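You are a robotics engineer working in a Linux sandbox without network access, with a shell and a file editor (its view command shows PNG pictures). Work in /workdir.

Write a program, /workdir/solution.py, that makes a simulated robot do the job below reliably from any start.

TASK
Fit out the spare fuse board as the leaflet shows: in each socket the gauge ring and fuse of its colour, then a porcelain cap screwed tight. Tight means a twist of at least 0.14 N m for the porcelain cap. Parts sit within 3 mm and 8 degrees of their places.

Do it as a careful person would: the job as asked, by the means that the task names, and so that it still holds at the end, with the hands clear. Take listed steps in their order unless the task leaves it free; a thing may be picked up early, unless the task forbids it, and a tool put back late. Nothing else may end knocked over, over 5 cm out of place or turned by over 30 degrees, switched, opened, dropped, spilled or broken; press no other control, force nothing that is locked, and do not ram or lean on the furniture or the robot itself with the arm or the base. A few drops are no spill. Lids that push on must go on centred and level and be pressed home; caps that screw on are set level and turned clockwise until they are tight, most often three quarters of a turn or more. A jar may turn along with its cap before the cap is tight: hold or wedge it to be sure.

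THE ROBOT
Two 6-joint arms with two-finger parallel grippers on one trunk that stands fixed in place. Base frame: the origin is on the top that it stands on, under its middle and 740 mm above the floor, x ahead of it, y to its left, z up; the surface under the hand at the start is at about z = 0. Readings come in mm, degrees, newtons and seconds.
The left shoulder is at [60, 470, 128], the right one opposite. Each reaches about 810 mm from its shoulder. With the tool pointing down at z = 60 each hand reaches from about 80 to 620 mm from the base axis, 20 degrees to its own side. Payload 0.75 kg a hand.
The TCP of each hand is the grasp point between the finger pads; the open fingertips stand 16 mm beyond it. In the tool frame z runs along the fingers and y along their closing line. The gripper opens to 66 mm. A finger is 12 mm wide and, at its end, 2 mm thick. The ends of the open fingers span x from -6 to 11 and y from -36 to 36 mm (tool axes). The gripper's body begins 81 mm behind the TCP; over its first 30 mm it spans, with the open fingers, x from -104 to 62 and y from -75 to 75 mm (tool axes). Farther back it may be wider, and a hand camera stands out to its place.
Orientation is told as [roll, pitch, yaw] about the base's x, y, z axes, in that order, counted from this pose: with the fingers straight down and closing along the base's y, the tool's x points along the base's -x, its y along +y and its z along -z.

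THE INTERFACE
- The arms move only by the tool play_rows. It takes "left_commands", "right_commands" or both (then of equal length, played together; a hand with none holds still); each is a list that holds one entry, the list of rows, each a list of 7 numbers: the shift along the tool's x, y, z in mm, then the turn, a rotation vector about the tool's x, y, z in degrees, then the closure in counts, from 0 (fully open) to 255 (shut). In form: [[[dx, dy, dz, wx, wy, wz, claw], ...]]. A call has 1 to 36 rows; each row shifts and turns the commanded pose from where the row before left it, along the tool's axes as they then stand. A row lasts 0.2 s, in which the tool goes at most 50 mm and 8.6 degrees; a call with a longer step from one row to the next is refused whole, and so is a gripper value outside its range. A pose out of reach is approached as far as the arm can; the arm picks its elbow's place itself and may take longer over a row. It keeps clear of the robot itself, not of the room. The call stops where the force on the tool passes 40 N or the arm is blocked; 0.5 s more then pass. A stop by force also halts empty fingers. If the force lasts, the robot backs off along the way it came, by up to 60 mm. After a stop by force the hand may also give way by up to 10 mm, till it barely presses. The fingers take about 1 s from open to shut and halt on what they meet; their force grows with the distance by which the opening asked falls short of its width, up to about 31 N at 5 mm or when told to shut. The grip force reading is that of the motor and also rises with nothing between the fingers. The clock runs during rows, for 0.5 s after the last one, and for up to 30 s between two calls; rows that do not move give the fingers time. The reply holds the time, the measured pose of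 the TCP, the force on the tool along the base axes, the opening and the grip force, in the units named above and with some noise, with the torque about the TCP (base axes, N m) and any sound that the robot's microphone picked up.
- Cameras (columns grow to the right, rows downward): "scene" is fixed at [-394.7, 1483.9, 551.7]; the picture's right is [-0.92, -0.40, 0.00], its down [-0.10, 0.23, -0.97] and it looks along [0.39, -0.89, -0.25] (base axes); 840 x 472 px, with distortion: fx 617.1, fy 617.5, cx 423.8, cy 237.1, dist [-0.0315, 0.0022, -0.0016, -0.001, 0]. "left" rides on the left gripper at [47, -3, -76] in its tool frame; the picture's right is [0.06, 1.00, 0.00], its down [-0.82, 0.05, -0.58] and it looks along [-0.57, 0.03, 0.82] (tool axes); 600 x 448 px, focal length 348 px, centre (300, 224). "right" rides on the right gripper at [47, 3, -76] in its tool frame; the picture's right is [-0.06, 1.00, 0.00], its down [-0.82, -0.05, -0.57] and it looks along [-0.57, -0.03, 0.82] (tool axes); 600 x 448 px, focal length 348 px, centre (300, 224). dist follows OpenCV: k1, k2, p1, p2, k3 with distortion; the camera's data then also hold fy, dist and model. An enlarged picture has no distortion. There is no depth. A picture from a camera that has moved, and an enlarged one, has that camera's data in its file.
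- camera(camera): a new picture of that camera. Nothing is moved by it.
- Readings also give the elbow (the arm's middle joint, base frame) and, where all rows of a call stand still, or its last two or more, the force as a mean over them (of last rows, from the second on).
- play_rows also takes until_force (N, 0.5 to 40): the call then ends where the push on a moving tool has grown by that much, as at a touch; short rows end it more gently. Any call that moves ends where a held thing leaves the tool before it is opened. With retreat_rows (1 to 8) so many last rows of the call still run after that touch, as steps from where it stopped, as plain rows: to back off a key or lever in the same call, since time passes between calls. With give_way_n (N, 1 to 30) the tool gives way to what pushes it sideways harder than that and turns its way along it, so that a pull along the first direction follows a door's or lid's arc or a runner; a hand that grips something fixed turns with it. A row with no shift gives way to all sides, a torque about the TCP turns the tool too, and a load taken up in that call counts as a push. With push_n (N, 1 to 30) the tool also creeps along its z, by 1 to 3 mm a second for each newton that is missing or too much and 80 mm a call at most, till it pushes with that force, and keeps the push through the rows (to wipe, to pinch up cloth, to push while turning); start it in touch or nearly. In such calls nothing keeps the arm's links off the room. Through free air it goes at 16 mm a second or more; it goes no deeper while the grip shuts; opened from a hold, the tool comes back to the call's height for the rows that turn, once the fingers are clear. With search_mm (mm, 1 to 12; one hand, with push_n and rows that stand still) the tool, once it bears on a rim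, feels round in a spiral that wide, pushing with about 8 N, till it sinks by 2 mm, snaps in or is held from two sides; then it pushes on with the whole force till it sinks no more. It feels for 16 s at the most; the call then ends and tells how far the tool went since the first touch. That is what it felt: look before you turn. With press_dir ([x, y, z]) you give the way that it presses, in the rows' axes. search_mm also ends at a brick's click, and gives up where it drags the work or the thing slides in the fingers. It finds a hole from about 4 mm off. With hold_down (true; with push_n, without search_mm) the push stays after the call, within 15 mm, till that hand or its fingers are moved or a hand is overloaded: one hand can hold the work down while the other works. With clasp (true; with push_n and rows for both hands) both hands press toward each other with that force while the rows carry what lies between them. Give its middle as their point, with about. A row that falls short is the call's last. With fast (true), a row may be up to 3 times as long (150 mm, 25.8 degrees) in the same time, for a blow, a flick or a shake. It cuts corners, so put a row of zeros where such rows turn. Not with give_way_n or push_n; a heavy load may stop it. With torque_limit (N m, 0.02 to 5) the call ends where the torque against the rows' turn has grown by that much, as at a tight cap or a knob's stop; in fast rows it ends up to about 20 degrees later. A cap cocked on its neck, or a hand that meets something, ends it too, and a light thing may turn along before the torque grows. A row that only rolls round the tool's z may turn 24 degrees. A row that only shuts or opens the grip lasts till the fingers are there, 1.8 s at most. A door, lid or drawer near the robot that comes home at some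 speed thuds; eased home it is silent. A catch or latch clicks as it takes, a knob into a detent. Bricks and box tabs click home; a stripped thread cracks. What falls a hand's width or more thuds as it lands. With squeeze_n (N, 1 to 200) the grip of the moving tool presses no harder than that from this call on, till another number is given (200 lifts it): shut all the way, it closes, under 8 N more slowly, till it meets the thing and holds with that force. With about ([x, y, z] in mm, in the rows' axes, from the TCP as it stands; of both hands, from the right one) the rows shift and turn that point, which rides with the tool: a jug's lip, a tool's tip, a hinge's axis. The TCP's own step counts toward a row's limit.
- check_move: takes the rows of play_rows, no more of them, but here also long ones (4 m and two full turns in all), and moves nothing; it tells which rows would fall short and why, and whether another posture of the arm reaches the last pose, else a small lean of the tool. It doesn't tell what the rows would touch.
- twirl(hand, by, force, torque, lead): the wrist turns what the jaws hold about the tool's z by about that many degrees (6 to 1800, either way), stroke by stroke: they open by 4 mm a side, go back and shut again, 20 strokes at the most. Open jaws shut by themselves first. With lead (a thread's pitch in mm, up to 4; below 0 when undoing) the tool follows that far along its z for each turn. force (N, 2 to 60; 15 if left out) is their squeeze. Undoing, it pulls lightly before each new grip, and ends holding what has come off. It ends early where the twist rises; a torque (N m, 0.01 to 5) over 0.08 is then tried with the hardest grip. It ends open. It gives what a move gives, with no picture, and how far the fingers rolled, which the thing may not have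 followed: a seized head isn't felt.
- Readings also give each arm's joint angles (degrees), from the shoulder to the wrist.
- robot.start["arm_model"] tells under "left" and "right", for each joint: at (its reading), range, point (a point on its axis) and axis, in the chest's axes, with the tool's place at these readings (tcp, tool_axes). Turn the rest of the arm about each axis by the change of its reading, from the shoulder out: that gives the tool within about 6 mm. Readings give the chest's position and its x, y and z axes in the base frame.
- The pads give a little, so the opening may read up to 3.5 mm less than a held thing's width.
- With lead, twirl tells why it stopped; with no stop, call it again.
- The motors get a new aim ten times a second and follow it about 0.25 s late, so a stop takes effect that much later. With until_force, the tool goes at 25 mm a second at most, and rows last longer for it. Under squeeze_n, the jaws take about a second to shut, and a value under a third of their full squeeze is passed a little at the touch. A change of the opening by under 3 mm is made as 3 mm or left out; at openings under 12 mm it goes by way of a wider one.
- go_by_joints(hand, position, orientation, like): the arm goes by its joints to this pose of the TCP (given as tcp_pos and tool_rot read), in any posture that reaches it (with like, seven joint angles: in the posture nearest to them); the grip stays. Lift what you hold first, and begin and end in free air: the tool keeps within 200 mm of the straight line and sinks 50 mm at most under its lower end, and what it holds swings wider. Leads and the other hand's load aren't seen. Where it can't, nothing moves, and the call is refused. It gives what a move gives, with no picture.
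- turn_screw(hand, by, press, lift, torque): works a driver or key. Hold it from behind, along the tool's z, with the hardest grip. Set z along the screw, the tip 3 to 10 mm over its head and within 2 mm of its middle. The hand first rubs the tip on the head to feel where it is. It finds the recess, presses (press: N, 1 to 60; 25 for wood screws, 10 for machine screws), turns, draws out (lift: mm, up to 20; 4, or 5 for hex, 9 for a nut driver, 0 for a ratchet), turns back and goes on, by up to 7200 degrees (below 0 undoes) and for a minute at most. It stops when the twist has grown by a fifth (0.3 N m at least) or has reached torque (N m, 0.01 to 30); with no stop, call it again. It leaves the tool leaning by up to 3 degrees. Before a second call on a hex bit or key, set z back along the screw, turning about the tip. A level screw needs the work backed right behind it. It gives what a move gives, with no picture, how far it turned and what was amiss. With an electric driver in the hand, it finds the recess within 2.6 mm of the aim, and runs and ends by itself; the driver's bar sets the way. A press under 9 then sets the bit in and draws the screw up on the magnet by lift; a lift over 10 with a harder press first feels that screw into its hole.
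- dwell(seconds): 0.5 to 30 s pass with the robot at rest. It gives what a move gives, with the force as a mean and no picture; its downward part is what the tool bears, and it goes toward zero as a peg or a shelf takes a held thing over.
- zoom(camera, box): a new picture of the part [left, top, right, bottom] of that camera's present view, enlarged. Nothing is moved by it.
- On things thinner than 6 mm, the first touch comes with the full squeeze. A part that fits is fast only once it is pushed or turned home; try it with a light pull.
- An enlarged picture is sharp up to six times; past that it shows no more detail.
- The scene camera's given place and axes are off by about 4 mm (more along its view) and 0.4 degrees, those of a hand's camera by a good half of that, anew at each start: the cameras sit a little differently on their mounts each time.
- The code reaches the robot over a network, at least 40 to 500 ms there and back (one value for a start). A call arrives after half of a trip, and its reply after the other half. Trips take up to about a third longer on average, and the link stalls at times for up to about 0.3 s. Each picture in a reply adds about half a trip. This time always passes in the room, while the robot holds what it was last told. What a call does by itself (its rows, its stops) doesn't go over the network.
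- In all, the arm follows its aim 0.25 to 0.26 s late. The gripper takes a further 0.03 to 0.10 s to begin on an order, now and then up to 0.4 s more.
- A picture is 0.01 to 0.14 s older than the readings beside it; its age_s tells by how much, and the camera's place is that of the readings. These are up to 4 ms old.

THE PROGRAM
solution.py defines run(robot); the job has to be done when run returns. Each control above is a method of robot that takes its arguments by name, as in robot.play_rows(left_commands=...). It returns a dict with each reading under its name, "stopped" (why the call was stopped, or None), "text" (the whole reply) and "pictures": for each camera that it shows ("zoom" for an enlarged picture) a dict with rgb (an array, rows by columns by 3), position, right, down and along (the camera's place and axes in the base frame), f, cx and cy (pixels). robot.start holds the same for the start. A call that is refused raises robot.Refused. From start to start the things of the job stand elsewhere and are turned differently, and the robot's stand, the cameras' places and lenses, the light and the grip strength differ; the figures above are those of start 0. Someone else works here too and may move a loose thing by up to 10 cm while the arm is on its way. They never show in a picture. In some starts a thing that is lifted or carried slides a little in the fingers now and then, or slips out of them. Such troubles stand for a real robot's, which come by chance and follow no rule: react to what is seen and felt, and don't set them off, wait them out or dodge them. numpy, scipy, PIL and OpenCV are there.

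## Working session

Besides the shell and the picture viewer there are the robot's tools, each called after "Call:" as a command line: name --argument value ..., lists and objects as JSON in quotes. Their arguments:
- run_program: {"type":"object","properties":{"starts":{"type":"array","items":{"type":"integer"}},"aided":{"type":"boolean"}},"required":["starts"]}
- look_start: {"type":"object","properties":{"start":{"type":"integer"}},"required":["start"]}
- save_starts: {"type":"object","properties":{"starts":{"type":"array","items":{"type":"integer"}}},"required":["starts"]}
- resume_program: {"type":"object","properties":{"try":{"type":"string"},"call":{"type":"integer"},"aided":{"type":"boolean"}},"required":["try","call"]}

Start 0 reads:
time: 0.0
left_tcp_pos: [324.6, 137.4, 221.6]
left_tool_rot: [0.7, 0.6, -0.3]
left_ft_force: [-0.5, 0.7, 0.7]
left_torque: [0.02, -0.02, -0.01]
left_grip_width: 66.0
left_gripper_force: 0.1
left_joint angles: [51.5, 13.6, 0.0, 73.3, 0.1, 94.0, 51.2]
left_elbow: [140.1, 369.1, 406.1]
right_tcp_pos: [322.7, -143.6, 263.4]
right_tool_rot: [-0.6, 0.5, 0.3]
right_ft_force: [-0.3, 0.0, 0.8]
right_torque: [-0.01, 0.02, 0.01]
right_grip_width: 66.0
right_gripper_force: 0.0
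right_joint angles: [51.2, 13.4, 0.0, 65.6, 0.1, 101.8, 50.8]
right_elbow: [140.0, -370.9, 406.0]
chest position: [0.0, 0.1, 128.3]
chest axes: [[1.0, 0.0, 0.0], [0.0, 1.0, 0.0], [0.0, 0.0, 1.0]]
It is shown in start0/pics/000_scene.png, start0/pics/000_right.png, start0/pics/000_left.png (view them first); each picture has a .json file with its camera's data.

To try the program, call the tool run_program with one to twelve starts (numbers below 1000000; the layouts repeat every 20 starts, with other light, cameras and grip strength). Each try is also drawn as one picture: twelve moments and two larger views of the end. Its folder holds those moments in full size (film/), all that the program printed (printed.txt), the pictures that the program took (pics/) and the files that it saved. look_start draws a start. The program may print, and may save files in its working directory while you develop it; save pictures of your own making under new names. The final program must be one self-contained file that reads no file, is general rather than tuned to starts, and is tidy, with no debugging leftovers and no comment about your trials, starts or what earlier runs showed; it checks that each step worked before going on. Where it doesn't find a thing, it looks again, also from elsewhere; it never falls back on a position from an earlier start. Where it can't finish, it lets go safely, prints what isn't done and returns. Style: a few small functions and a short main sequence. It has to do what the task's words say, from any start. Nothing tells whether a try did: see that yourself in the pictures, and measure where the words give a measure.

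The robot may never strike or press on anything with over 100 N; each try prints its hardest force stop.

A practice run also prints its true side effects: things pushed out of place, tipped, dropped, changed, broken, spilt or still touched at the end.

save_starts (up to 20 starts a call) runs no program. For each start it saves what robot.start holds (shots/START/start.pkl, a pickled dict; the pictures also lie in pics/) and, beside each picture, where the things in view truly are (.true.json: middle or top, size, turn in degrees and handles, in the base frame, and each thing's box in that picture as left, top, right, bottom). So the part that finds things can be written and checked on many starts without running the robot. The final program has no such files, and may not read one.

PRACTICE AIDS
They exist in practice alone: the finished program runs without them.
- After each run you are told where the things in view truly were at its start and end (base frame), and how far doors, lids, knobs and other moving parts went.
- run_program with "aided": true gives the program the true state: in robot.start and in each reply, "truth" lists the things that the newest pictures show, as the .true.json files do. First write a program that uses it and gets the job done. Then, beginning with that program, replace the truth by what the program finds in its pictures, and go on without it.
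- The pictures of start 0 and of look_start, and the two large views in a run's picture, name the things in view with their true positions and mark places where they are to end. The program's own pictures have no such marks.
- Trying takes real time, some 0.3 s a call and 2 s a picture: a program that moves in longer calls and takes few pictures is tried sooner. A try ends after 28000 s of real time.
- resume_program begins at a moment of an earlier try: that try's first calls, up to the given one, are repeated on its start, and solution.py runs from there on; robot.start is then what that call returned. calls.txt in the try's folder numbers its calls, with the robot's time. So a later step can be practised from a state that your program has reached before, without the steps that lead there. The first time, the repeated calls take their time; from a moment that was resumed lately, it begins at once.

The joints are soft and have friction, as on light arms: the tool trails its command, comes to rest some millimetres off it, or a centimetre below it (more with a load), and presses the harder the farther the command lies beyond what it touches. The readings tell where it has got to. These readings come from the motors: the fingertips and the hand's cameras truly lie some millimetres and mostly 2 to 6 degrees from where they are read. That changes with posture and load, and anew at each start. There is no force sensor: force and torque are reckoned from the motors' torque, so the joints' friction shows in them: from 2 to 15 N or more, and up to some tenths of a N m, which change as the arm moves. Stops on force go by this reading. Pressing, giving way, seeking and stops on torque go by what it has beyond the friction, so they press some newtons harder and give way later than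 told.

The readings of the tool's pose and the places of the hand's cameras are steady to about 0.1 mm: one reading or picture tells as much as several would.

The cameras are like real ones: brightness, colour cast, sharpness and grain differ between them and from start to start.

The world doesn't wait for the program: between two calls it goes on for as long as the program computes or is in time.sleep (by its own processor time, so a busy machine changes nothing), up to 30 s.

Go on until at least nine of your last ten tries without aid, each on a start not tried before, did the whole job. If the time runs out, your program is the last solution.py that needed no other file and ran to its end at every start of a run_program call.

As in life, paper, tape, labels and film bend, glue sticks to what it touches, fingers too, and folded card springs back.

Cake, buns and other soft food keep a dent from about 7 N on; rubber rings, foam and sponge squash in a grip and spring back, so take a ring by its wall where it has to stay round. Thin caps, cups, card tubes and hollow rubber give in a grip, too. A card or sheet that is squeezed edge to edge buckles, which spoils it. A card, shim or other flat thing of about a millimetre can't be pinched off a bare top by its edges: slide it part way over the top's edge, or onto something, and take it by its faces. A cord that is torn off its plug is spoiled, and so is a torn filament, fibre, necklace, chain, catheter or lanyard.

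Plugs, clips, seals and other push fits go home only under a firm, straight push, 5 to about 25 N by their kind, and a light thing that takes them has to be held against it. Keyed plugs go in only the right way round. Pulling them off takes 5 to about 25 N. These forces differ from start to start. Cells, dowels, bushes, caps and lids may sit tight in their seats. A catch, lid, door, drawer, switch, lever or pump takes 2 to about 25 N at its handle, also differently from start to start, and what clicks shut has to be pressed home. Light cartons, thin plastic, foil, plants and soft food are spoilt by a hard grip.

```bash
cd /workdir; ls -laR . | head -50; cat start0/pics/*.json; nproc; free -g; python3 -c "import cv2, scipy, numpy; print(cv2.__version__, scipy.__version__, numpy.__version__)"; pip list 2>/dev/null
```

```text
.:
total 16
drwxr-xr-x  4 agent agent 4096 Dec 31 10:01 .
drwxr-xr-x 22 root  root  4096 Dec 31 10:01 ..
drwxr-xr-x  2 agent agent 4096 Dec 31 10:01 pics
drwxr-xr-x  3 agent agent 4096 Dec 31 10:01 start0

./pics:
total 8
drwxr-xr-x 2 agent agent 4096 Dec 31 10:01 .
drwxr-xr-x 4 agent agent 4096 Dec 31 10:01 ..

./start0:
total 12
drwxr-xr-x 3 agent agent 4096 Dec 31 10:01 .
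drwxr-xr-x 4 agent agent 4096 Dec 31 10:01 ..
drwxr-xr-x 2 agent agent 4096 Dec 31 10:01 pics

./start0/pics:
total 1372
drwxr-xr-x 2 agent agent   4096 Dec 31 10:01 .
drwxr-xr-x 3 agent agent   4096 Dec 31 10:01 ..
-rw-r--r-- 1 agent agent    195 Jan  1  1970 000_left.json
-rw-r--r-- 1 agent agent 358478 Jan  1  1970 000_left.png
-rw-r--r-- 1 agent agent    198 Jan  1  1970 000_right.json
-rw-r--r-- 1 agent agent 370771 Jan  1  1970 000_right.png
-rw-r--r-- 1 agent agent    276 Jan  1  1970 000_scene.json
-rw-r--r-- 1 agent agent 649037 Jan  1  1970 000_scene.png
{"position": [278.6, 134.0, 298.1], "right": [-0.0541, 0.9985, 0.0122], "down": [0.8225, 0.0376, 0.5676], "along": [0.5662, 0.0407, -0.8233], "f": 347.8, "cx": 300.0, "cy": 224.0, "age_s": 0.046}{"position": [275.4, -140.2, 340.2], "right": [0.0548, 0.9985, -0.0106], "down": [0.8219, -0.0391, 0.5683], "along": [0.5671, -0.0398, -0.8227], "f": 347.8, "cx": 300.0, "cy": 224.0, "age_s": 0.024}{"position": [-394.7, 1483.9, 551.7], "right": [-0.9166, -0.3998, 0.0], "down": [-0.101, 0.2316, -0.9676], "along": [0.3869, -0.8868, -0.2527], "f": 617.1, "cx": 423.8, "cy": 237.1, "fy": 617.5, "dist": [-0.0315, 0.0022, -0.0016, -0.001, 0], "model": "radial", "age_s": 0.034}2
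               total        used        free      shared  buff/cache   available
Mem:               3           0           3           0           0           3
Swap:              0           0           0
4.12.0 1.16.1 2.3.5
```

View /workdir/start0/pics/000_scene.png

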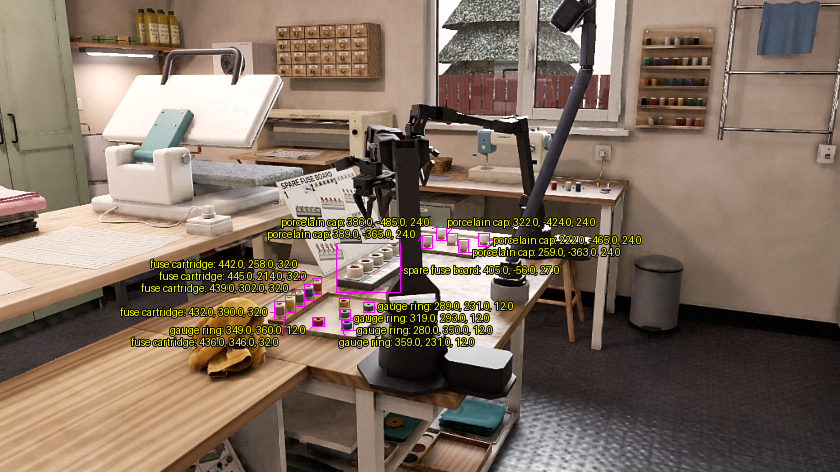

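View /workdir/start0/pics/000_right.png

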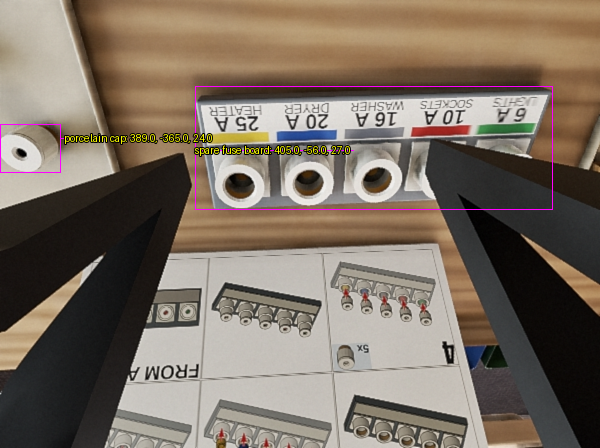

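View /workdir/start0/pics/000_left.png

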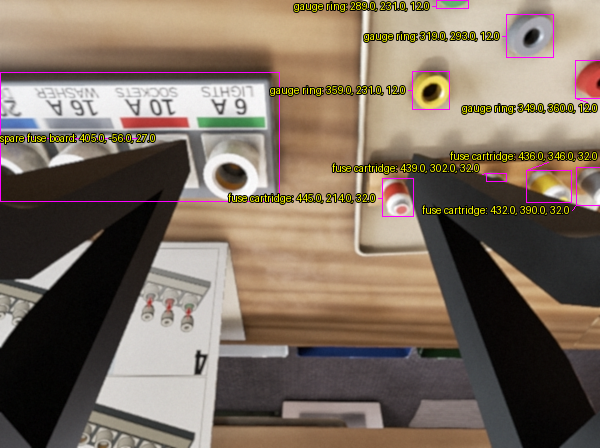

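Call:
save_starts --starts '[0,1,2,3,4,5,6,7,8,9,10,11,12,13,14,15,16,17,18,19]'

```text
shots/0: start.pkl, pics/000_scene.true.json, pics/000_right.true.json, pics/000_left.true.json
shots/1: start.pkl, pics/000_scene.true.json, pics/000_right.true.json, pics/000_left.true.json
shots/2: start.pkl, pics/000_scene.true.json, pics/000_right.true.json, pics/000_left.true.json
shots/3: start.pkl, pics/000_scene.true.json, pics/000_right.true.json, pics/000_left.true.json
shots/4: start.pkl, pics/000_scene.true.json, pics/000_right.true.json, pics/000_left.true.json
shots/5: start.pkl, pics/000_scene.true.json, pics/000_right.true.json, pics/000_left.true.json
shots/6: start.pkl, pics/000_scene.true.json, pics/000_right.true.json, pics/000_left.true.json
shots/7: start.pkl, pics/000_scene.true.json, pics/000_right.true.json, pics/000_left.true.json
shots/8: start.pkl, pics/000_scene.true.json, pics/000_right.true.json, pics/000_left.true.json
shots/9: start.pkl, pics/000_scene.true.json, pics/000_right.true.json, pics/000_left.true.json
shots/10: start.pkl, pics/000_scene.true.json, pics/000_right.true.json, pics/000_left.true.json
shots/11: start.pkl, pics/000_scene.true.json, pics/000_right.true.json, pics/000_left.true.json
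shots/12: start.pkl, pics/000_scene.true.json, pics/000_right.true.json, pics/000_left.true.json
shots/13: start.pkl, pics/000_scene.true.json, pics/000_right.true.json, pics/000_left.true.json
shots/14: start.pkl, pics/000_scene.true.json, pics/000_right.true.json, pics/000_left.true.json
shots/15: start.pkl, pics/000_scene.true.json, pics/000_right.true.json, pics/000_left.true.json
shots/16: start.pkl, pics/000_scene.true.json, pics/000_right.true.json, pics/000_left.true.json
shots/17: start.pkl, pics/000_scene.true.json, pics/000_right.true.json, pics/000_left.true.json
shots/18: start.pkl, pics/000_scene.true.json, pics/000_right.true.json, pics/000_left.true.json
shots/19: start.pkl, pics/000_scene.true.json, pics/000_right.true.json, pics/000_left.true.json
```

```bash
cd /workdir; ls -R shots | head -30
```

```text
shots:
0
1
10
11
12
13
14
15
16
17
18
19
2
3
4
5
6
7
8
9

shots/0:
pics
start.pkl

shots/0/pics:
000_left.json
000_left.png
000_left.true.json
```

```bash
cd /workdir; cat shots/0/pics/000_scene.true.json; echo; cat shots/0/pics/000_right.true.json; echo; python3 -c "
import pickle
d=pickle.load(open('shots/0/start.pkl','rb'))
for k,v in d.items():
    if k=='pictures':
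        for c,p in v.items(): print(c,{a:(b if a!='rgb' else b.shape) for a,b in p.items()})
    else: print(k,repr(v))
"
```

```text
{"time_s": 0.0, "things": [{"name": "spare fuse board", "centre": [405.0, -56.0, 27.0], "size": [320.0, 110.0, 54.0], "yaw": -89.0, "tilt": 0, "foot_top_z": [0.0, 54.0], "box": [336, 243, 400, 292]}, {"name": "gauge ring", "centre": [289.0, 231.0, 12.0], "size": [25.0, 25.0, 14.0], "yaw": -86.0, "tilt": 0, "foot_top_z": [5.0, 19.0], "box": [363, 302, 374, 312]}, {"name": "fuse cartridge", "centre": [439.0, 302.0, 32.0], "size": [21.0, 21.0, 49.0], "yaw": -86.0, "tilt": 0, "foot_top_z": [8.0, 57.0], "box": [295, 289, 304, 306]}, {"name": "gauge ring", "centre": [349.0, 360.0, 12.0], "size": [25.0, 25.0, 14.0], "yaw": -86.0, "tilt": 0, "foot_top_z": [5.0, 19.0], "box": [312, 317, 324, 326]}, {"name": "fuse cartridge", "centre": [445.0, 214.0, 32.0], "size": [21.0, 21.0, 49.0], "yaw": -86.0, "tilt": 0, "foot_top_z": [8.0, 57.0], "box": [313, 278, 321, 294]}, {"name": "gauge ring", "centre": [319.0, 293.0, 12.0], "size": [25.0, 25.0, 14.0], "yaw": -86.0, "tilt": 0, "foot_top_z": [5.0, 19.0], "box": [339, 309, 350, 319]}, {"name": "fuse cartridge", "centre": [432.0, 390.0, 32.0], "size": [21.0, 21.0, 49.0], "yaw": -86.0, "tilt": 0, "foot_top_z": [8.0, 57.0], "box": [274, 301, 285, 319]}, {"name": "gauge ring", "centre": [280.0, 350.0, 12.0], "size": [25.0, 25.0, 14.0], "yaw": -86.0, "tilt": 0, "foot_top_z": [5.0, 19.0], "box": [341, 320, 353, 330]}, {"name": "fuse cartridge", "centre": [442.0, 258.0, 32.0], "size": [21.0, 21.0, 49.0], "yaw": -86.0, "tilt": 0, "foot_top_z": [8.0, 57.0], "box": [304, 284, 313, 300]}, {"name": "gauge ring", "centre": [359.0, 231.0, 12.0], "size": [25.0, 25.0, 14.0], "yaw": -86.0, "tilt": 0, "foot_top_z": [5.0, 19.0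], "box": [339, 298, 349, 307]}, {"name": "fuse cartridge", "centre": [436.0, 346.0, 32.0], "size": [21.0, 21.0, 49.0], "yaw": -86.0, "tilt": 0, "foot_top_z": [8.0, 57.0], "box": [285, 295, 295, 312]}, {"name": "porcelain cap", "centre": [259.0, -363.0, 24.0], "size": [34.0, 34.0, 38.0], "yaw": -91.0, "tilt": 0, "foot_top_z": [5.0, 43.0], "box": [458, 239, 468, 252]}, {"name": "porcelain cap", "centre": [222.0, -465.0, 24.0], "size": [34.0, 34.0, 38.0], "yaw": -82.0, "tilt": 0, "foot_top_z": [5.0, 43.0], "box": [478, 233, 489, 246]}, {"name": "porcelain cap", "centre": [322.0, -424.0, 24.0], "size": [34.0, 34.0, 38.0], "yaw": -91.0, "tilt": 0, "foot_top_z": [5.0, 43.0], "box": [447, 233, 457, 245]}, {"name": "porcelain cap", "centre": [389.0, -365.0, 24.0], "size": [34.0, 34.0, 38.0], "yaw": -91.0, "tilt": 0, "foot_top_z": [5.0, 43.0], "box": [422, 235, 432, 248]}, {"name": "porcelain cap", "centre": [386.0, -485.0, 24.0], "size": [34.0, 34.0, 38.0], "yaw": -91.0, "tilt": 0, "foot_top_z": [5.0, 43.0], "box": [436, 227, 446, 240]}]}
{"time_s": 0.0, "things": [{"name": "spare fuse board", "centre": [405.0, -56.0, 27.0], "size": [320.0, 110.0, 54.0], "yaw": -89.0, "tilt": 0, "foot_top_z": [0.0, 54.0], "box": [195, 86, 552, 209]}, {"name": "gauge ring", "centre": [289.0, 231.0, 12.0], "size": [25.0, 25.0, 14.0], "yaw": -86.0, "tilt": 0, "foot_top_z": [5.0, 19.0]}, {"name": "fuse cartridge", "centre": [439.0, 302.0, 32.0], "size": [21.0, 21.0, 49.0], "yaw": -86.0, "tilt": 0, "foot_top_z": [8.0, 57.0]}, {"name": "gauge ring", "centre": [349.0, 360.0, 12.0], "size": [25.0, 25.0, 14.0], "yaw": -86.0, "tilt": 0, "foot_top_z": [5.0, 19.0]}, {"name": "fuse cartridge", "centre": [445.0, 214.0, 32.0], "size": [21.0, 21.0, 49.0], "yaw": -86.0, "tilt": 0, "foot_top_z": [8.0, 57.0]}, {"name":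 "gauge ring", "centre": [319.0, 293.0, 12.0], "size": [25.0, 25.0, 14.0], "yaw": -86.0, "tilt": 0, "foot_top_z": [5.0, 19.0]}, {"name": "fuse cartridge", "centre": [432.0, 390.0, 32.0], "size": [21.0, 21.0, 49.0], "yaw": -86.0, "tilt": 0, "foot_top_z": [8.0, 57.0]}, {"name": "gauge ring", "centre": [280.0, 350.0, 12.0], "size": [25.0, 25.0, 14.0], "yaw": -86.0, "tilt": 0, "foot_top_z": [5.0, 19.0]}, {"name": "fuse cartridge", "centre": [442.0, 258.0, 32.0], "size": [21.0, 21.0, 49.0], "yaw": -86.0, "tilt": 0, "foot_top_z": [8.0, 57.0]}, {"name": "gauge ring", "centre": [359.0, 231.0, 12.0], "size": [25.0, 25.0, 14.0], "yaw": -86.0, "tilt": 0, "foot_top_z": [5.0, 19.0]}, {"name": "fuse cartridge", "centre": [436.0, 346.0, 32.0], "size": [21.0, 21.0, 49.0], "yaw": -86.0, "tilt": 0, "foot_top_z": [8.0, 57.0]}, {"name": "porcelain cap", "centre": [259.0, -363.0, 24.0], "size": [34.0, 34.0, 38.0], "yaw": -91.0, "tilt": 0, "foot_top_z": [5.0, 43.0]}, {"name": "porcelain cap", "centre": [222.0, -465.0, 24.0], "size": [34.0, 34.0, 38.0], "yaw": -82.0, "tilt": 0, "foot_top_z": [5.0, 43.0]}, {"name": "porcelain cap", "centre": [322.0, -424.0, 24.0], "size": [34.0, 34.0, 38.0], "yaw": -91.0, "tilt": 0, "foot_top_z": [5.0, 43.0]}, {"name": "porcelain cap", "centre": [389.0, -365.0, 24.0], "size": [34.0, 34.0, 38.0], "yaw": -91.0, "tilt": 0, "foot_top_z": [5.0, 43.0], "box": [0, 124, 60, 172]}, {"name": "porcelain cap", "centre": [386.0, -485.0, 24.0], "size": [34.0, 34.0, 38.0], "yaw": -91.0, "tilt": 0, "foot_top_z": [5.0, 43.0]}]}
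stopped None
text 'time: 0.0\nleft_tcp_pos: [324.6, 137.4, 221.6]\nleft_tool_rot: [0.7, 0.6, -0.3]\nleft_ft_force: [-0.5, 0.7, 0.7]\nleft_torque: [0.02, -0.02, -0.01]\nleft_grip_width: 66.0\nleft_gripper_force: 0.1\nleft_joint angles: [51.5, 13.6, 0.0, 73.3, 0.1, 94.0, 51.2]\nleft_elbow: [140.1, 369.1, 406.1]\nright_tcp_pos: [322.7, -143.6, 263.4]\nright_tool_rot: [-0.6, 0.5, 0.3]\nright_ft_force: [-0.3, 0.0, 0.8]\nright_torque: [-0.01, 0.02, 0.01]\nright_grip_width: 66.0\nright_gripper_force: 0.0\nright_joint angles: [51.2, 13.4, 0.0, 65.6, 0.1, 101.8, 50.8]\nright_elbow: [140.0, -370.9, 406.0]\nchest position: [0.0, 0.1, 128.3]\nchest axes: [[1.0, 0.0, 0.0], [0.0, 1.0, 0.0], [0.0, 0.0, 1.0]]'
time 0.0
left_tcp_pos [324.6, 137.4, 221.6]
left_tool_rot [0.7, 0.6, -0.3]
left_ft_force [-0.5, 0.7, 0.7]
left_torque [0.02, -0.02, -0.01]
left_grip_width 66.0
left_gripper_force 0.1
left_joint angles [51.5, 13.6, 0.0, 73.3, 0.1, 94.0, 51.2]
left_elbow [140.1, 369.1, 406.1]
right_tcp_pos [322.7, -143.6, 263.4]
right_tool_rot [-0.6, 0.5, 0.3]
right_ft_force [-0.3, 0.0, 0.8]
right_torque [-0.01, 0.02, 0.01]
right_grip_width 66.0
right_gripper_force 0.0
right_joint angles [51.2, 13.4, 0.0, 65.6, 0.1, 101.8, 50.8]
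right_elbow [140.0, -370.9, 406.0]
chest position [0.0, 0.1, 128.3]
chest axes [[1.0, 0.0, 0.0], [0.0, 1.0, 0.0], [0.0, 0.0, 1.0]]
scene {'position': array([-394.7, 1483.9,  551.7]), 'right': array([-0.9166, -0.3998,  0.    ]), 'down': array([-0.101 ,  0.2316, -0.9676]), 'along': array([ 0.3869, -0.8868, -0.2527]), 'f': 617.1, 'cx': 423.8, 'cy': 237.1, 'fy': 617.5, 'dist': array([-0.0315,  0.0022, -0.0016, -0.001 ,  0.    ]), 'model': 'radial', 'age_s': 0.034, 'rgb': (472, 840, 3)}
right {'position': array([ 275.4, -140.2,  340.2]), 'right': array([ 0.0548,  0.9985, -0.0106]), 'down': array([ 0.8219, -0.0391,  0.5683]), 'along': array([ 0.5671, -0.0398, -0.8227]), 'f': 347.8, 'cx': 300.0, 'cy': 224.0, 'age_s': 0.024, 'rgb': (448, 600, 3)}
left {'position': array([278.6, 134. , 298.1]), 'right': array([-0.0541,  0.9985,  0.0122]), 'down': array([0.8225, 0.0376, 0.5676]), 'along': array([ 0.5662,  0.0407, -0.8233]), 'f': 347.8, 'cx': 300.0, 'cy': 224.0, 'age_s': 0.046, 'rgb': (448, 600, 3)}
arm_model {'left': {'at': [51.47, 13.63, 0.0, 73.33, 0.06, 93.96, 51.16], 'range': [[-175.0, 175.0], [-104.0, 70.0], [0.0, 0.0], [2.0, 178.0], [-175.0, 175.0], [-105.0, 126.0], [-175.0, 175.0]], 'point': [[60.0, 470.0, -48.0], [60.0, 470.0, 0.0], [60.0, 470.0, 0.0], [140.1, 369.4, 277.5], [264.5, 213.2, 288.1], [326.7, 135.1, 293.4], [325.6, 136.3, 188.7]], 'axis': [[0.0, 0.0, -1.0], [0.7823, 0.6229, 0.0], [0.0, 0.0, 0.0], [0.7823, 0.6229, 0.0], [-0.6221, 0.7812, -0.053], [0.7823, 0.6229, -0.0011], [0.0109, -0.012, 0.9999]], 'slides': [False, False, False, False, False, False, False], 'tcp': [324.6, 137.5, 93.7], 'tool_axes': [[-0.9999, 0.0046, 0.0102], [0.0047, 0.9999, 0.0119], [-0.0101, 0.012, -0.9999]]}, 'right': {'at': [51.16, 13.37, 0.0, 65.65, 0.06, 101.78, 50.79], 'range': [[-175.0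, 175.0], [-104.0, 70.0], [0.0, 0.0], [2.0, 178.0], [-175.0, 175.0], [-105.0, 126.0], [-175.0, 175.0]], 'point': [[60.0, -470.0, -48.0], [60.0, -470.0, 0.0], [60.0, -470.0, 0.0], [139.8, -370.8, 278.1], [263.0, -217.9, 316.2], [324.5, -141.5, 335.3], [323.5, -142.5, 230.6]], 'axis': [[0.0, 0.0, 1.0], [-0.7789, 0.6271, 0.0], [0.0, 0.0, 0.0], [-0.7789, 0.6271, 0.0], [0.6157, 0.7646, 0.1905], [-0.779, 0.627, 0.001], [-0.0096, -0.0102, -0.9999]], 'slides': [False, False, False, False, False, False, False], 'tcp': [322.7, -143.5, 135.6], 'tool_axes': [[-0.9999, -0.0058, 0.0088], [-0.0059, 0.9999, -0.0102], [-0.0088, -0.0102, -0.9999]]}}
```

```bash
cd /workdir; mkdir -p dev; cat > dev/lay.py <<'E'
import json,pickle
for s in range(20):
    t=json.load(open(f'shots/{s}/pics/000_scene.true.json'))['things']
    d=pickle.load(open(f'shots/{s}/start.pkl','rb'))
    print(s,d['left_tcp_pos'],d['left_tool_rot'],d['right_tcp_pos'],d['right_tool_rot'],d['chest position'], d['arm_model']['left']['point'][1], d['pictures']['scene']['position'], d['pictures']['left']['f'], d['pictures']['right']['f'])
    names=sorted(set(x['name'] for x in t))
    for n in names:
        xs=[x for x in t if x['name']==n]
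        print('   ',n,xs[0]['size'],xs[0]['foot_top_z'],[(int(x['centre'][0]),int(x['centre'][1]),int(x['yaw']))+((x['tilt'],) if x['tilt'] else ()) for x in xs])
E
python3 dev/lay.py
python3 -c "
from PIL import Image
for cam in ['left','right','scene']:
  for h in range(2):
    ims=[Image.open(f'/workdir/shots/{s}/pics/000_{cam}.png') for s in range(h*10,h*10+10)]
    w,hh=ims[0].size
    if cam=='scene': nc=3; w,hh=630,354
    else: nc=4; w,hh=480,358
    M=Image.new('RGB',(w*nc,hh*((9//nc)+1)))
    for i,im in enumerate(ims): M.paste(im.resize((w,hh)),((i%nc)*w,(i//nc)*hh))
    M.save(f'/workdir/dev/m_{cam}{h}.png')
"
```

```text
0 [324.6, 137.4, 221.6] [0.7, 0.6, -0.3] [322.7, -143.6, 263.4] [-0.6, 0.5, 0.3] [0.0, 0.1, 128.3] [60.0, 470.0, 0.0] [-394.7 1483.9  551.7] 347.8 347.8
    fuse cartridge [21.0, 21.0, 49.0] [8.0, 57.0] [(439, 302, -86), (445, 214, -86), (432, 390, -86), (442, 258, -86), (436, 346, -86)]
    gauge ring [25.0, 25.0, 14.0] [5.0, 19.0] [(289, 231, -86), (349, 360, -86), (319, 293, -86), (280, 350, -86), (359, 231, -86)]
    porcelain cap [34.0, 34.0, 38.0] [5.0, 43.0] [(259, -363, -91), (222, -465, -82), (322, -424, -91), (389, -365, -91), (386, -485, -91)]
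    spare fuse board [320.0, 110.0, 54.0] [0.0, 54.0] [(405, -56, -89)]
1 [315.1, 158.9, 256.3] [0.7, 0.6, -0.2] [322.8, -140.5, 221.9] [-0.6, 0.6, 0.2] [-0.1, 0.1, 128.0] [60.0, 470.0, 0.0] [-477.8 1412.1  833.6] 347.8 347.8
    fuse cartridge [21.0, 21.0, 49.0] [8.0, 57.0] [(449, 301, -82), (461, 214, -82), (437, 388, -82), (455, 257, -82), (443, 344, -82)]
    gauge ring [25.0, 25.0, 14.0] [5.0, 19.0] [(304, 220, -82), (356, 354, -82), (330, 285, -82), (287, 339, -82), (374, 225, -82)]
    porcelain cap [34.0, 34.0, 38.0] [5.0, 43.0] [(285, -385, 70), (105, -267, 59), (360, -382, -90), (425, -322, -90), (425, -442, -90)]
    spare fuse board [320.0, 110.0, 54.0] [0.0, 54.0] [(408, -52, -78)]
2 [292.7, 198.6, 313.4] [0.5, 0.5, -0.1] [287.5, -24.6, 220.9] [-0.9, 0.5, 0.2] [-0.0, 0.1, 128.0] [60.0, 470.0, 0.0] [ 49.2 909.5 479.5] 347.8 347.8
    fuse cartridge [21.0, 21.0, 49.0] [8.0, 57.0] [(440, 358, -90), (440, 270, -90), (440, 446, -90), (440, 314, -90), (440, 402, -90)]
    gauge ring [25.0, 25.0, 14.0] [5.0, 19.0] [(285, 298, -90), (355, 423, -90), (320, 358, -90), (285, 418, -90), (355, 293, -90)]
    porcelain cap [34.0, 34.0, 38.0] [5.0, 43.0] [(277, -298, 126), (180, -244, -93), (360, -282, -90), (425, -222, -90), (425, -342, -90)]
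    spare fuse board [320.0, 110.0, 54.0] [0.0, 54.0] [(392, 60, -89)]
3 [355.6, 218.1, 222.1] [0.6, 0.7, -0.2] [287.9, -23.1, 220.5] [-0.9, 0.5, 0.2] [-0.0, 0.1, 128.0] [60.0, 470.0, 0.0] [  6.1 936.7 322.3] 347.8 347.8
    fuse cartridge [21.0, 21.0, 49.0] [8.0, 57.0] [(456, 388, -90), (456, 300, -90), (456, 476, -90), (456, 344, -90), (456, 432, -90)]
    gauge ring [25.0, 25.0, 14.0] [5.0, 19.0] [(301, 328, -90), (371, 453, -90), (336, 388, -90), (301, 448, -90), (371, 323, -90)]
    porcelain cap [34.0, 34.0, 38.0] [0.0, 38.0] [(103, -314, -13), (295, -342, -90), (360, -282, -90), (425, -222, -90), (425, -342, -90)]
    spare fuse board [320.0, 110.0, 54.0] [0.0, 54.0] [(406, 52, -97)]
4 [326.4, 133.6, 222.2] [0.6, 0.5, -0.4] [336.4, -105.3, 221.5] [-0.7, 0.5, 0.2] [0.0, -0.1, 128.0] [60.0, 470.0, 0.0] [ 60.9 844.7 490.2] 347.8 347.8
    fuse cartridge [21.0, 21.0, 49.0] [8.0, 57.0] [(440, 308, -90), (440, 220, -90), (440, 396, -90), (440, 264, -90), (440, 352, -90)]
    gauge ring [25.0, 25.0, 14.0] [5.0, 19.0] [(285, 248, -90), (355, 373, -90), (320, 308, -90), (285, 368, -90), (355, 243, -90)]
    porcelain cap [34.0, 34.0, 38.0] [5.0, 43.0] [(264, -333, -17), (258, -407, -79), (360, -332, -90), (425, -272, -90), (425, -392, -90)]
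    spare fuse board [320.0, 110.0, 54.0] [0.0, 54.0] [(408, -8, -97)]
5 [334.9, 108.8, 221.0] [0.8, 0.6, -0.2] [316.5, -156.4, 270.1] [-0.7, 0.6, 0.3] [0.0, 0.0, 128.2] [60.0, 470.0, 0.0] [  -1.6 -920.4  544.4] 347.8 347.8
    fuse cartridge [21.0, 21.0, 49.0] [8.0, 57.0] [(464, 302, -94), (457, 214, -94), (471, 390, -94), (461, 258, -94), (467, 346, -94)]
    gauge ring [25.0, 25.0, 14.0] [5.0, 19.0] [(305, 254, -94), (384, 373, -94), (344, 311, -94), (314, 374, -94), (374, 244, -94)]
    porcelain cap [34.0, 34.0, 38.0] [5.0, 43.0] [(228, -387, -96), (232, -487, -87), (335, -395, -91), (402, -336, -91), (399, -456, -91)]
    spare fuse board [320.0, 110.0, 54.0] [0.0, 54.0] [(403, -55, -85)]
6 [306.3, 176.2, 254.9] [0.6, 0.5, -0.2] [346.5, -66.3, 220.6] [-0.9, 0.6, 0.2] [-0.1, -0.0, 128.0] [60.0, 470.0, 0.0] [ -48.5    2.8 1100.9] 347.8 347.8
    fuse cartridge [21.0, 21.0, 49.0] [8.0, 57.0] [(390, 308, -90), (390, 220, -90), (390, 396, -90), (390, 264, -90), (390, 352, -90)]
    gauge ring [25.0, 25.0, 14.0] [5.0, 19.0] [(235, 248, -90), (305, 373, -90), (270, 308, -90), (235, 368, -90), (305, 243, -90)]
    porcelain cap [34.0, 34.0, 38.0] [5.0, 43.0] [(240, -322, -21), (94, -335, -6), (310, -332, -90), (375, -272, -90), (375, -392, -90)]
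    spare fuse board [320.0, 110.0, 54.0] [0.0, 54.0] [(325, -12, -90)]
7 [407.0, 360.0, 222.6] [0.4, 0.7, -0.1] [287.5, -29.9, 258.0] [-0.8, 0.4, 0.2] [-0.1, -0.1, 128.0] [60.0, 470.0, 0.0] [-182.8  917.6  324.4] 347.8 347.8
    fuse cartridge [21.0, 21.0, 49.0] [8.0, 57.0] [(440, 400, -84), (448, 312, -84), (431, 487, -84), (444, 356, -84), (435, 443, -84)]
    fuse tray [240.0, 300.0, 21.0] [0.0, 21.0] [(385, 394, -84)]
    gauge ring [25.0, 25.0, 14.0] [5.0, 19.0] [(291, 325, -84), (349, 456, -84), (320, 388, -84), (279, 444, -84), (361, 327, -84)]
    porcelain cap [34.0, 34.0, 38.0] [5.0, 43.0] [(280, -276, -158), (201, -342, 161), (360, -282, -90), (425, -342, -90)]
    spare fuse board [320.0, 110.0, 54.0] [0.0, 54.0] [(390, 58, -89)]
8 [298.6, 189.3, 270.0] [0.6, 0.5, -0.2] [349.1, -50.5, 220.5] [-0.8, 0.6, 0.2] [0.1, -0.0, 127.9] [60.0, 470.0, 0.0] [-132.6 1272.3  422.3] 347.8 347.8
    fuse cartridge [21.0, 21.0, 49.0] [8.0, 57.0] [(440, 358, -90), (440, 270, -90), (440, 446, -90), (440, 314, -90), (440, 402, -90)]
    gauge ring [25.0, 25.0, 14.0] [5.0, 19.0] [(285, 298, -90), (355, 423, -90), (320, 358, -90), (285, 418, -90), (355, 293, -90)]
    porcelain cap [34.0, 34.0, 38.0] [0.0, 38.0] [(136, -259, -40), (178, -341, -46), (360, -282, -90), (425, -222, -90), (425, -342, -90)]
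    spare fuse board [320.0, 110.0, 54.0] [0.0, 54.0] [(375, 38, -90)]
9 [320.0, 148.7, 221.6] [0.8, 0.6, -0.3] [331.5, -120.4, 221.5] [-0.6, 0.6, 0.2] [0.1, 0.0, 128.1] [60.0, 470.0, 0.0] [-301.6 1517.4  456. ] 347.8 347.8
    fuse board leaflet [420.0, 193.0, 265.0] [0.0, 265.0] [(635, -62, -90)]
    fuse cartridge [21.0, 21.0, 49.0] [8.0, 57.0] [(435, 290, -85), (443, 202, -85), (427, 378, -85), (439, 246, -85), (431, 334, -85)]
    fuse tray [240.0, 300.0, 21.0] [0.0, 21.0] [(380, 285, -85)]
    gauge ring [25.0, 25.0, 14.0] [5.0, 19.0] [(286, 216, -85), (344, 347, -85), (315, 279, -85), (275, 336, -85), (356, 217, -85)]
    porcelain cap [34.0, 34.0, 38.0] [5.0, 43.0] [(283, -360, -85), (264, -445, -68), (413, -350, -85)]
    spare fuse board [320.0, 110.0, 54.0] [0.0, 54.0] [(401, -50, -96)]
10 [300.8, 185.5, 275.5] [0.7, 0.6, -0.2] [342.9, -81.7, 221.2] [-0.6, 0.5, 0.2] [-0.1, -0.0, 128.0] [60.0, 470.0, 0.0] [-224.  1235.9  394.1] 347.8 347.8
    fuse cartridge [21.0, 21.0, 49.0] [8.0, 57.0] [(440, 358, -90), (440, 270, -90), (440, 446, -90), (440, 314, -90), (440, 402, -90)]
    gauge ring [25.0, 25.0, 14.0] [5.0, 19.0] [(285, 298, -90), (355, 423, -90), (320, 358, -90), (285, 418, -90), (355, 293, -90)]
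    porcelain cap [34.0, 34.0, 38.0] [5.0, 43.0] [(307, -342, -171), (143, -297, -102), (360, -282, -90), (425, -222, -90), (425, -342, -90)]
    spare fuse board [320.0, 110.0, 54.0] [0.0, 54.0] [(389, 45, -94)]
11 [369.3, 194.1, 221.9] [0.6, 0.7, -0.2] [333.6, -113.4, 221.4] [-0.8, 0.5, 0.2] [-0.1, 0.2, 128.0] [60.0, 470.0, 0.0] [-184.  1119.6  481.9] 347.8 347.8
    fuse cartridge [21.0, 21.0, 49.0] [8.0, 57.0] [(465, 297, -89), (466, 209, -89), (465, 385, -89), (466, 253, -89), (465, 341, -89)]
    fuse tray [240.0, 300.0, 21.0] [0.0, 21.0] [(410, 296, -89)]
    gauge ring [25.0, 25.0, 14.0] [5.0, 19.0] [(311, 236, -89), (380, 361, -89), (345, 296, -89), (310, 356, -89), (381, 231, -89)]
    porcelain cap [34.0, 34.0, 38.0] [0.0, 38.0] [(113, -284, 35), (286, -415, 38), (360, -382, -90), (425, -322, -90)]
    spare fuse board [320.0, 110.0, 54.0] [0.0, 54.0] [(380, -62, -90)]
12 [301.4, 183.7, 245.7] [0.6, 0.6, -0.3] [342.3, -84.2, 221.1] [-0.7, 0.5, 0.2] [0.1, -0.1, 127.9] [60.0, 470.0, 0.0] [ 43.2 865.3 469.6] 347.8 347.8
    fuse cartridge [21.0, 21.0, 49.0] [8.0, 57.0] [(390, 308, -90), (390, 220, -90), (390, 396, -90), (390, 264, -90), (390, 352, -90)]
    gauge ring [25.0, 25.0, 14.0] [5.0, 19.0] [(235, 248, -90), (305, 373, -90), (270, 308, -90), (235, 368, -90), (305, 243, -90)]
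    porcelain cap [34.0, 34.0, 38.0] [5.0, 43.0] [(234, -336, -83), (193, -424, 23), (292, -358, -93), (360, -301, -93), (355, -421, -93)]
    spare fuse board [320.0, 110.0, 54.0] [0.0, 54.0] [(339, -9, -88)]
13 [289.1, 204.0, 296.1] [0.7, 0.5, -0.1] [336.5, -105.3, 221.6] [-0.6, 0.4, 0.2] [-0.0, -0.1, 127.9] [60.0, 470.0, 0.0] [  57.5 -893.4  478.7] 347.8 347.8
    fuse board leaflet [420.0, 193.0, 265.0] [0.0, 265.0] [(585, -12, -90)]
    fuse cartridge [21.0, 21.0, 49.0] [8.0, 57.0] [(414, 335, -87), (419, 247, -87), (410, 423, -87), (417, 291, -87), (412, 379, -87)]
    gauge ring [25.0, 25.0, 14.0] [5.0, 19.0] [(263, 267, -87), (326, 395, -87), (294, 328, -87), (256, 387, -87), (333, 265, -87)]
    porcelain cap [34.0, 34.0, 38.0] [5.0, 43.0] [(210, -374, 173), (310, -332, -90), (375, -272, -90), (375, -392, -90)]
    spare fuse board [320.0, 110.0, 54.0] [0.0, 54.0] [(325, -12, -90)]
14 [427.2, 384.9, 250.6] [0.1, 0.8, -0.1] [288.6, -5.5, 220.2] [-0.9, 0.5, 0.2] [0.2, -0.0, 128.1] [60.0, 470.0, 0.0] [ 26.6 909.9 528.4] 347.8 347.8
    fuse cartridge [21.0, 21.0, 49.0] [8.0, 57.0] [(387, 379, -90), (387, 291, -90), (388, 467, -90), (387, 335, -90), (387, 423, -90)]
    gauge ring [25.0, 25.0, 14.0] [5.0, 19.0] [(232, 319, -90), (303, 444, -90), (267, 379, -90), (233, 439, -90), (302, 314, -90)]
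    porcelain cap [34.0, 34.0, 38.0] [5.0, 43.0] [(211, -346, 142), (120, -225, 63), (310, -282, -90), (375, -222, -90), (375, -342, -90)]
    spare fuse board [320.0, 110.0, 54.0] [0.0, 54.0] [(325, 38, -90)]
15 [292.0, 199.4, 307.2] [0.6, 0.5, -0.2] [343.6, -80.6, 221.0] [-0.7, 0.5, 0.1] [-0.1, -0.1, 128.1] [60.0, 470.0, 0.0] [-440.5 1383.6  795.7] 347.8 347.8
    fuse board leaflet [420.0, 193.0, 265.0] [0.0, 265.0] [(596, 18, -91)]
    fuse cartridge [21.0, 21.0, 49.0] [8.0, 57.0] [(390, 308, -90), (390, 220, -90), (390, 396, -90), (390, 264, -90), (390, 352, -90)]
    gauge ring [25.0, 25.0, 14.0] [5.0, 19.0] [(235, 248, -90), (305, 373, -90), (270, 308, -90), (235, 368, -90), (305, 243, -90)]
    porcelain cap [34.0, 34.0, 38.0] [5.0, 43.0] [(233, -343, -179), (310, -332, -90), (375, -272, -90), (375, -392, -90)]
    spare fuse board [320.0, 110.0, 54.0] [0.0, 54.0] [(347, 1, -88)]
16 [311.4, 279.8, 321.4] [0.5, 0.6, 0.0] [288.4, -6.5, 220.1] [-0.9, 0.5, 0.2] [-0.0, 0.0, 128.0] [60.0, 470.0, 0.0] [-592.6 1528.8  640.4] 347.8 347.8
    fuse cartridge [21.0, 21.0, 49.0] [8.0, 57.0] [(416, 393, -93), (412, 305, -93), (420, 481, -93), (414, 349, -93), (418, 437, -93)]
    gauge ring [25.0, 25.0, 14.0] [5.0, 19.0] [(258, 340, -93), (334, 462, -93), (296, 398, -93), (264, 460, -93), (328, 332, -93)]
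    porcelain cap [34.0, 34.0, 38.0] [5.0, 43.0] [(240, -378, -68), (87, -296, 159), (310, -282, -90), (375, -222, -90), (375, -342, -90)]
    spare fuse board [320.0, 110.0, 54.0] [0.0, 54.0] [(353, 57, -90)]
17 [325.1, 136.8, 258.5] [0.6, 0.4, -0.2] [338.3, -99.6, 221.4] [-0.7, 0.4, 0.2] [-0.0, 0.2, 127.9] [60.0, 470.0, 0.0] [ 87.4 875.4 322.2] 347.8 347.8
    fuse cartridge [21.0, 21.0, 49.0] [8.0, 57.0] [(440, 258, -90), (440, 170, -90), (440, 346, -90), (440, 214, -90), (440, 302, -90)]
    gauge ring [25.0, 25.0, 14.0] [5.0, 19.0] [(285, 198, -90), (355, 323, -90), (320, 258, -90), (285, 318, -90), (355, 193, -90)]
    porcelain cap [34.0, 34.0, 38.0] [5.0, 43.0] [(304, -433, 86), (111, -260, 27), (360, -382, -90), (425, -322, -90), (425, -442, -90)]
    spare fuse board [320.0, 110.0, 54.0] [0.0, 54.0] [(408, -45, -87)]
18 [273.1, 225.0, 307.0] [0.5, 0.4, -0.2] [395.6, -469.9, 203.6] [-0.2, 0.7, 0.0] [-0.1, 0.0, 128.0] [60.0, 470.0, 0.0] [ 52.  962.9 399. ] 347.8 347.8
    fuse cartridge [21.0, 21.0, 49.0] [8.0, 57.0] [(438, 396, -95), (430, 308, -95), (445, 484, -95), (434, 352, -95), (441, 440, -95)]
    gauge ring [25.0, 25.0, 14.0] [5.0, 19.0] [(278, 349, -95), (358, 468, -95), (318, 406, -95), (288, 468, -95), (348, 338, -95)]
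    porcelain cap [34.0, 34.0, 38.0] [5.0, 43.0] [(266, -266, 105), (175, -400, 75), (360, -282, -90), (425, -222, -90), (425, -342, -90)]
    spare fuse board [320.0, 110.0, 54.0] [0.0, 54.0] [(411, 45, -92)]
19 [291.6, 200.1, 284.7] [0.6, 0.5, -0.2] [351.1, -40.9, 220.4] [-0.8, 0.6, 0.1] [-0.1, -0.2, 128.2] [60.0, 470.0, 0.0] [-293.3 1174.5  588.3] 347.8 347.8
    fuse cartridge [21.0, 21.0, 49.0] [8.0, 57.0] [(440, 358, -90), (440, 270, -90), (440, 446, -90), (440, 314, -90), (440, 402, -90)]
    gauge ring [25.0, 25.0, 14.0] [5.0, 19.0] [(285, 298, -90), (355, 423, -90), (320, 358, -90), (285, 418, -90), (355, 293, -90)]
    porcelain cap [34.0, 34.0, 38.0] [5.0, 43.0] [(274, -357, -97), (118, -316, 81), (360, -282, -90), (425, -222, -90), (425, -342, -90)]
    spare fuse board [320.0, 110.0, 54.0] [0.0, 54.0] [(402, 57, -90)]
```

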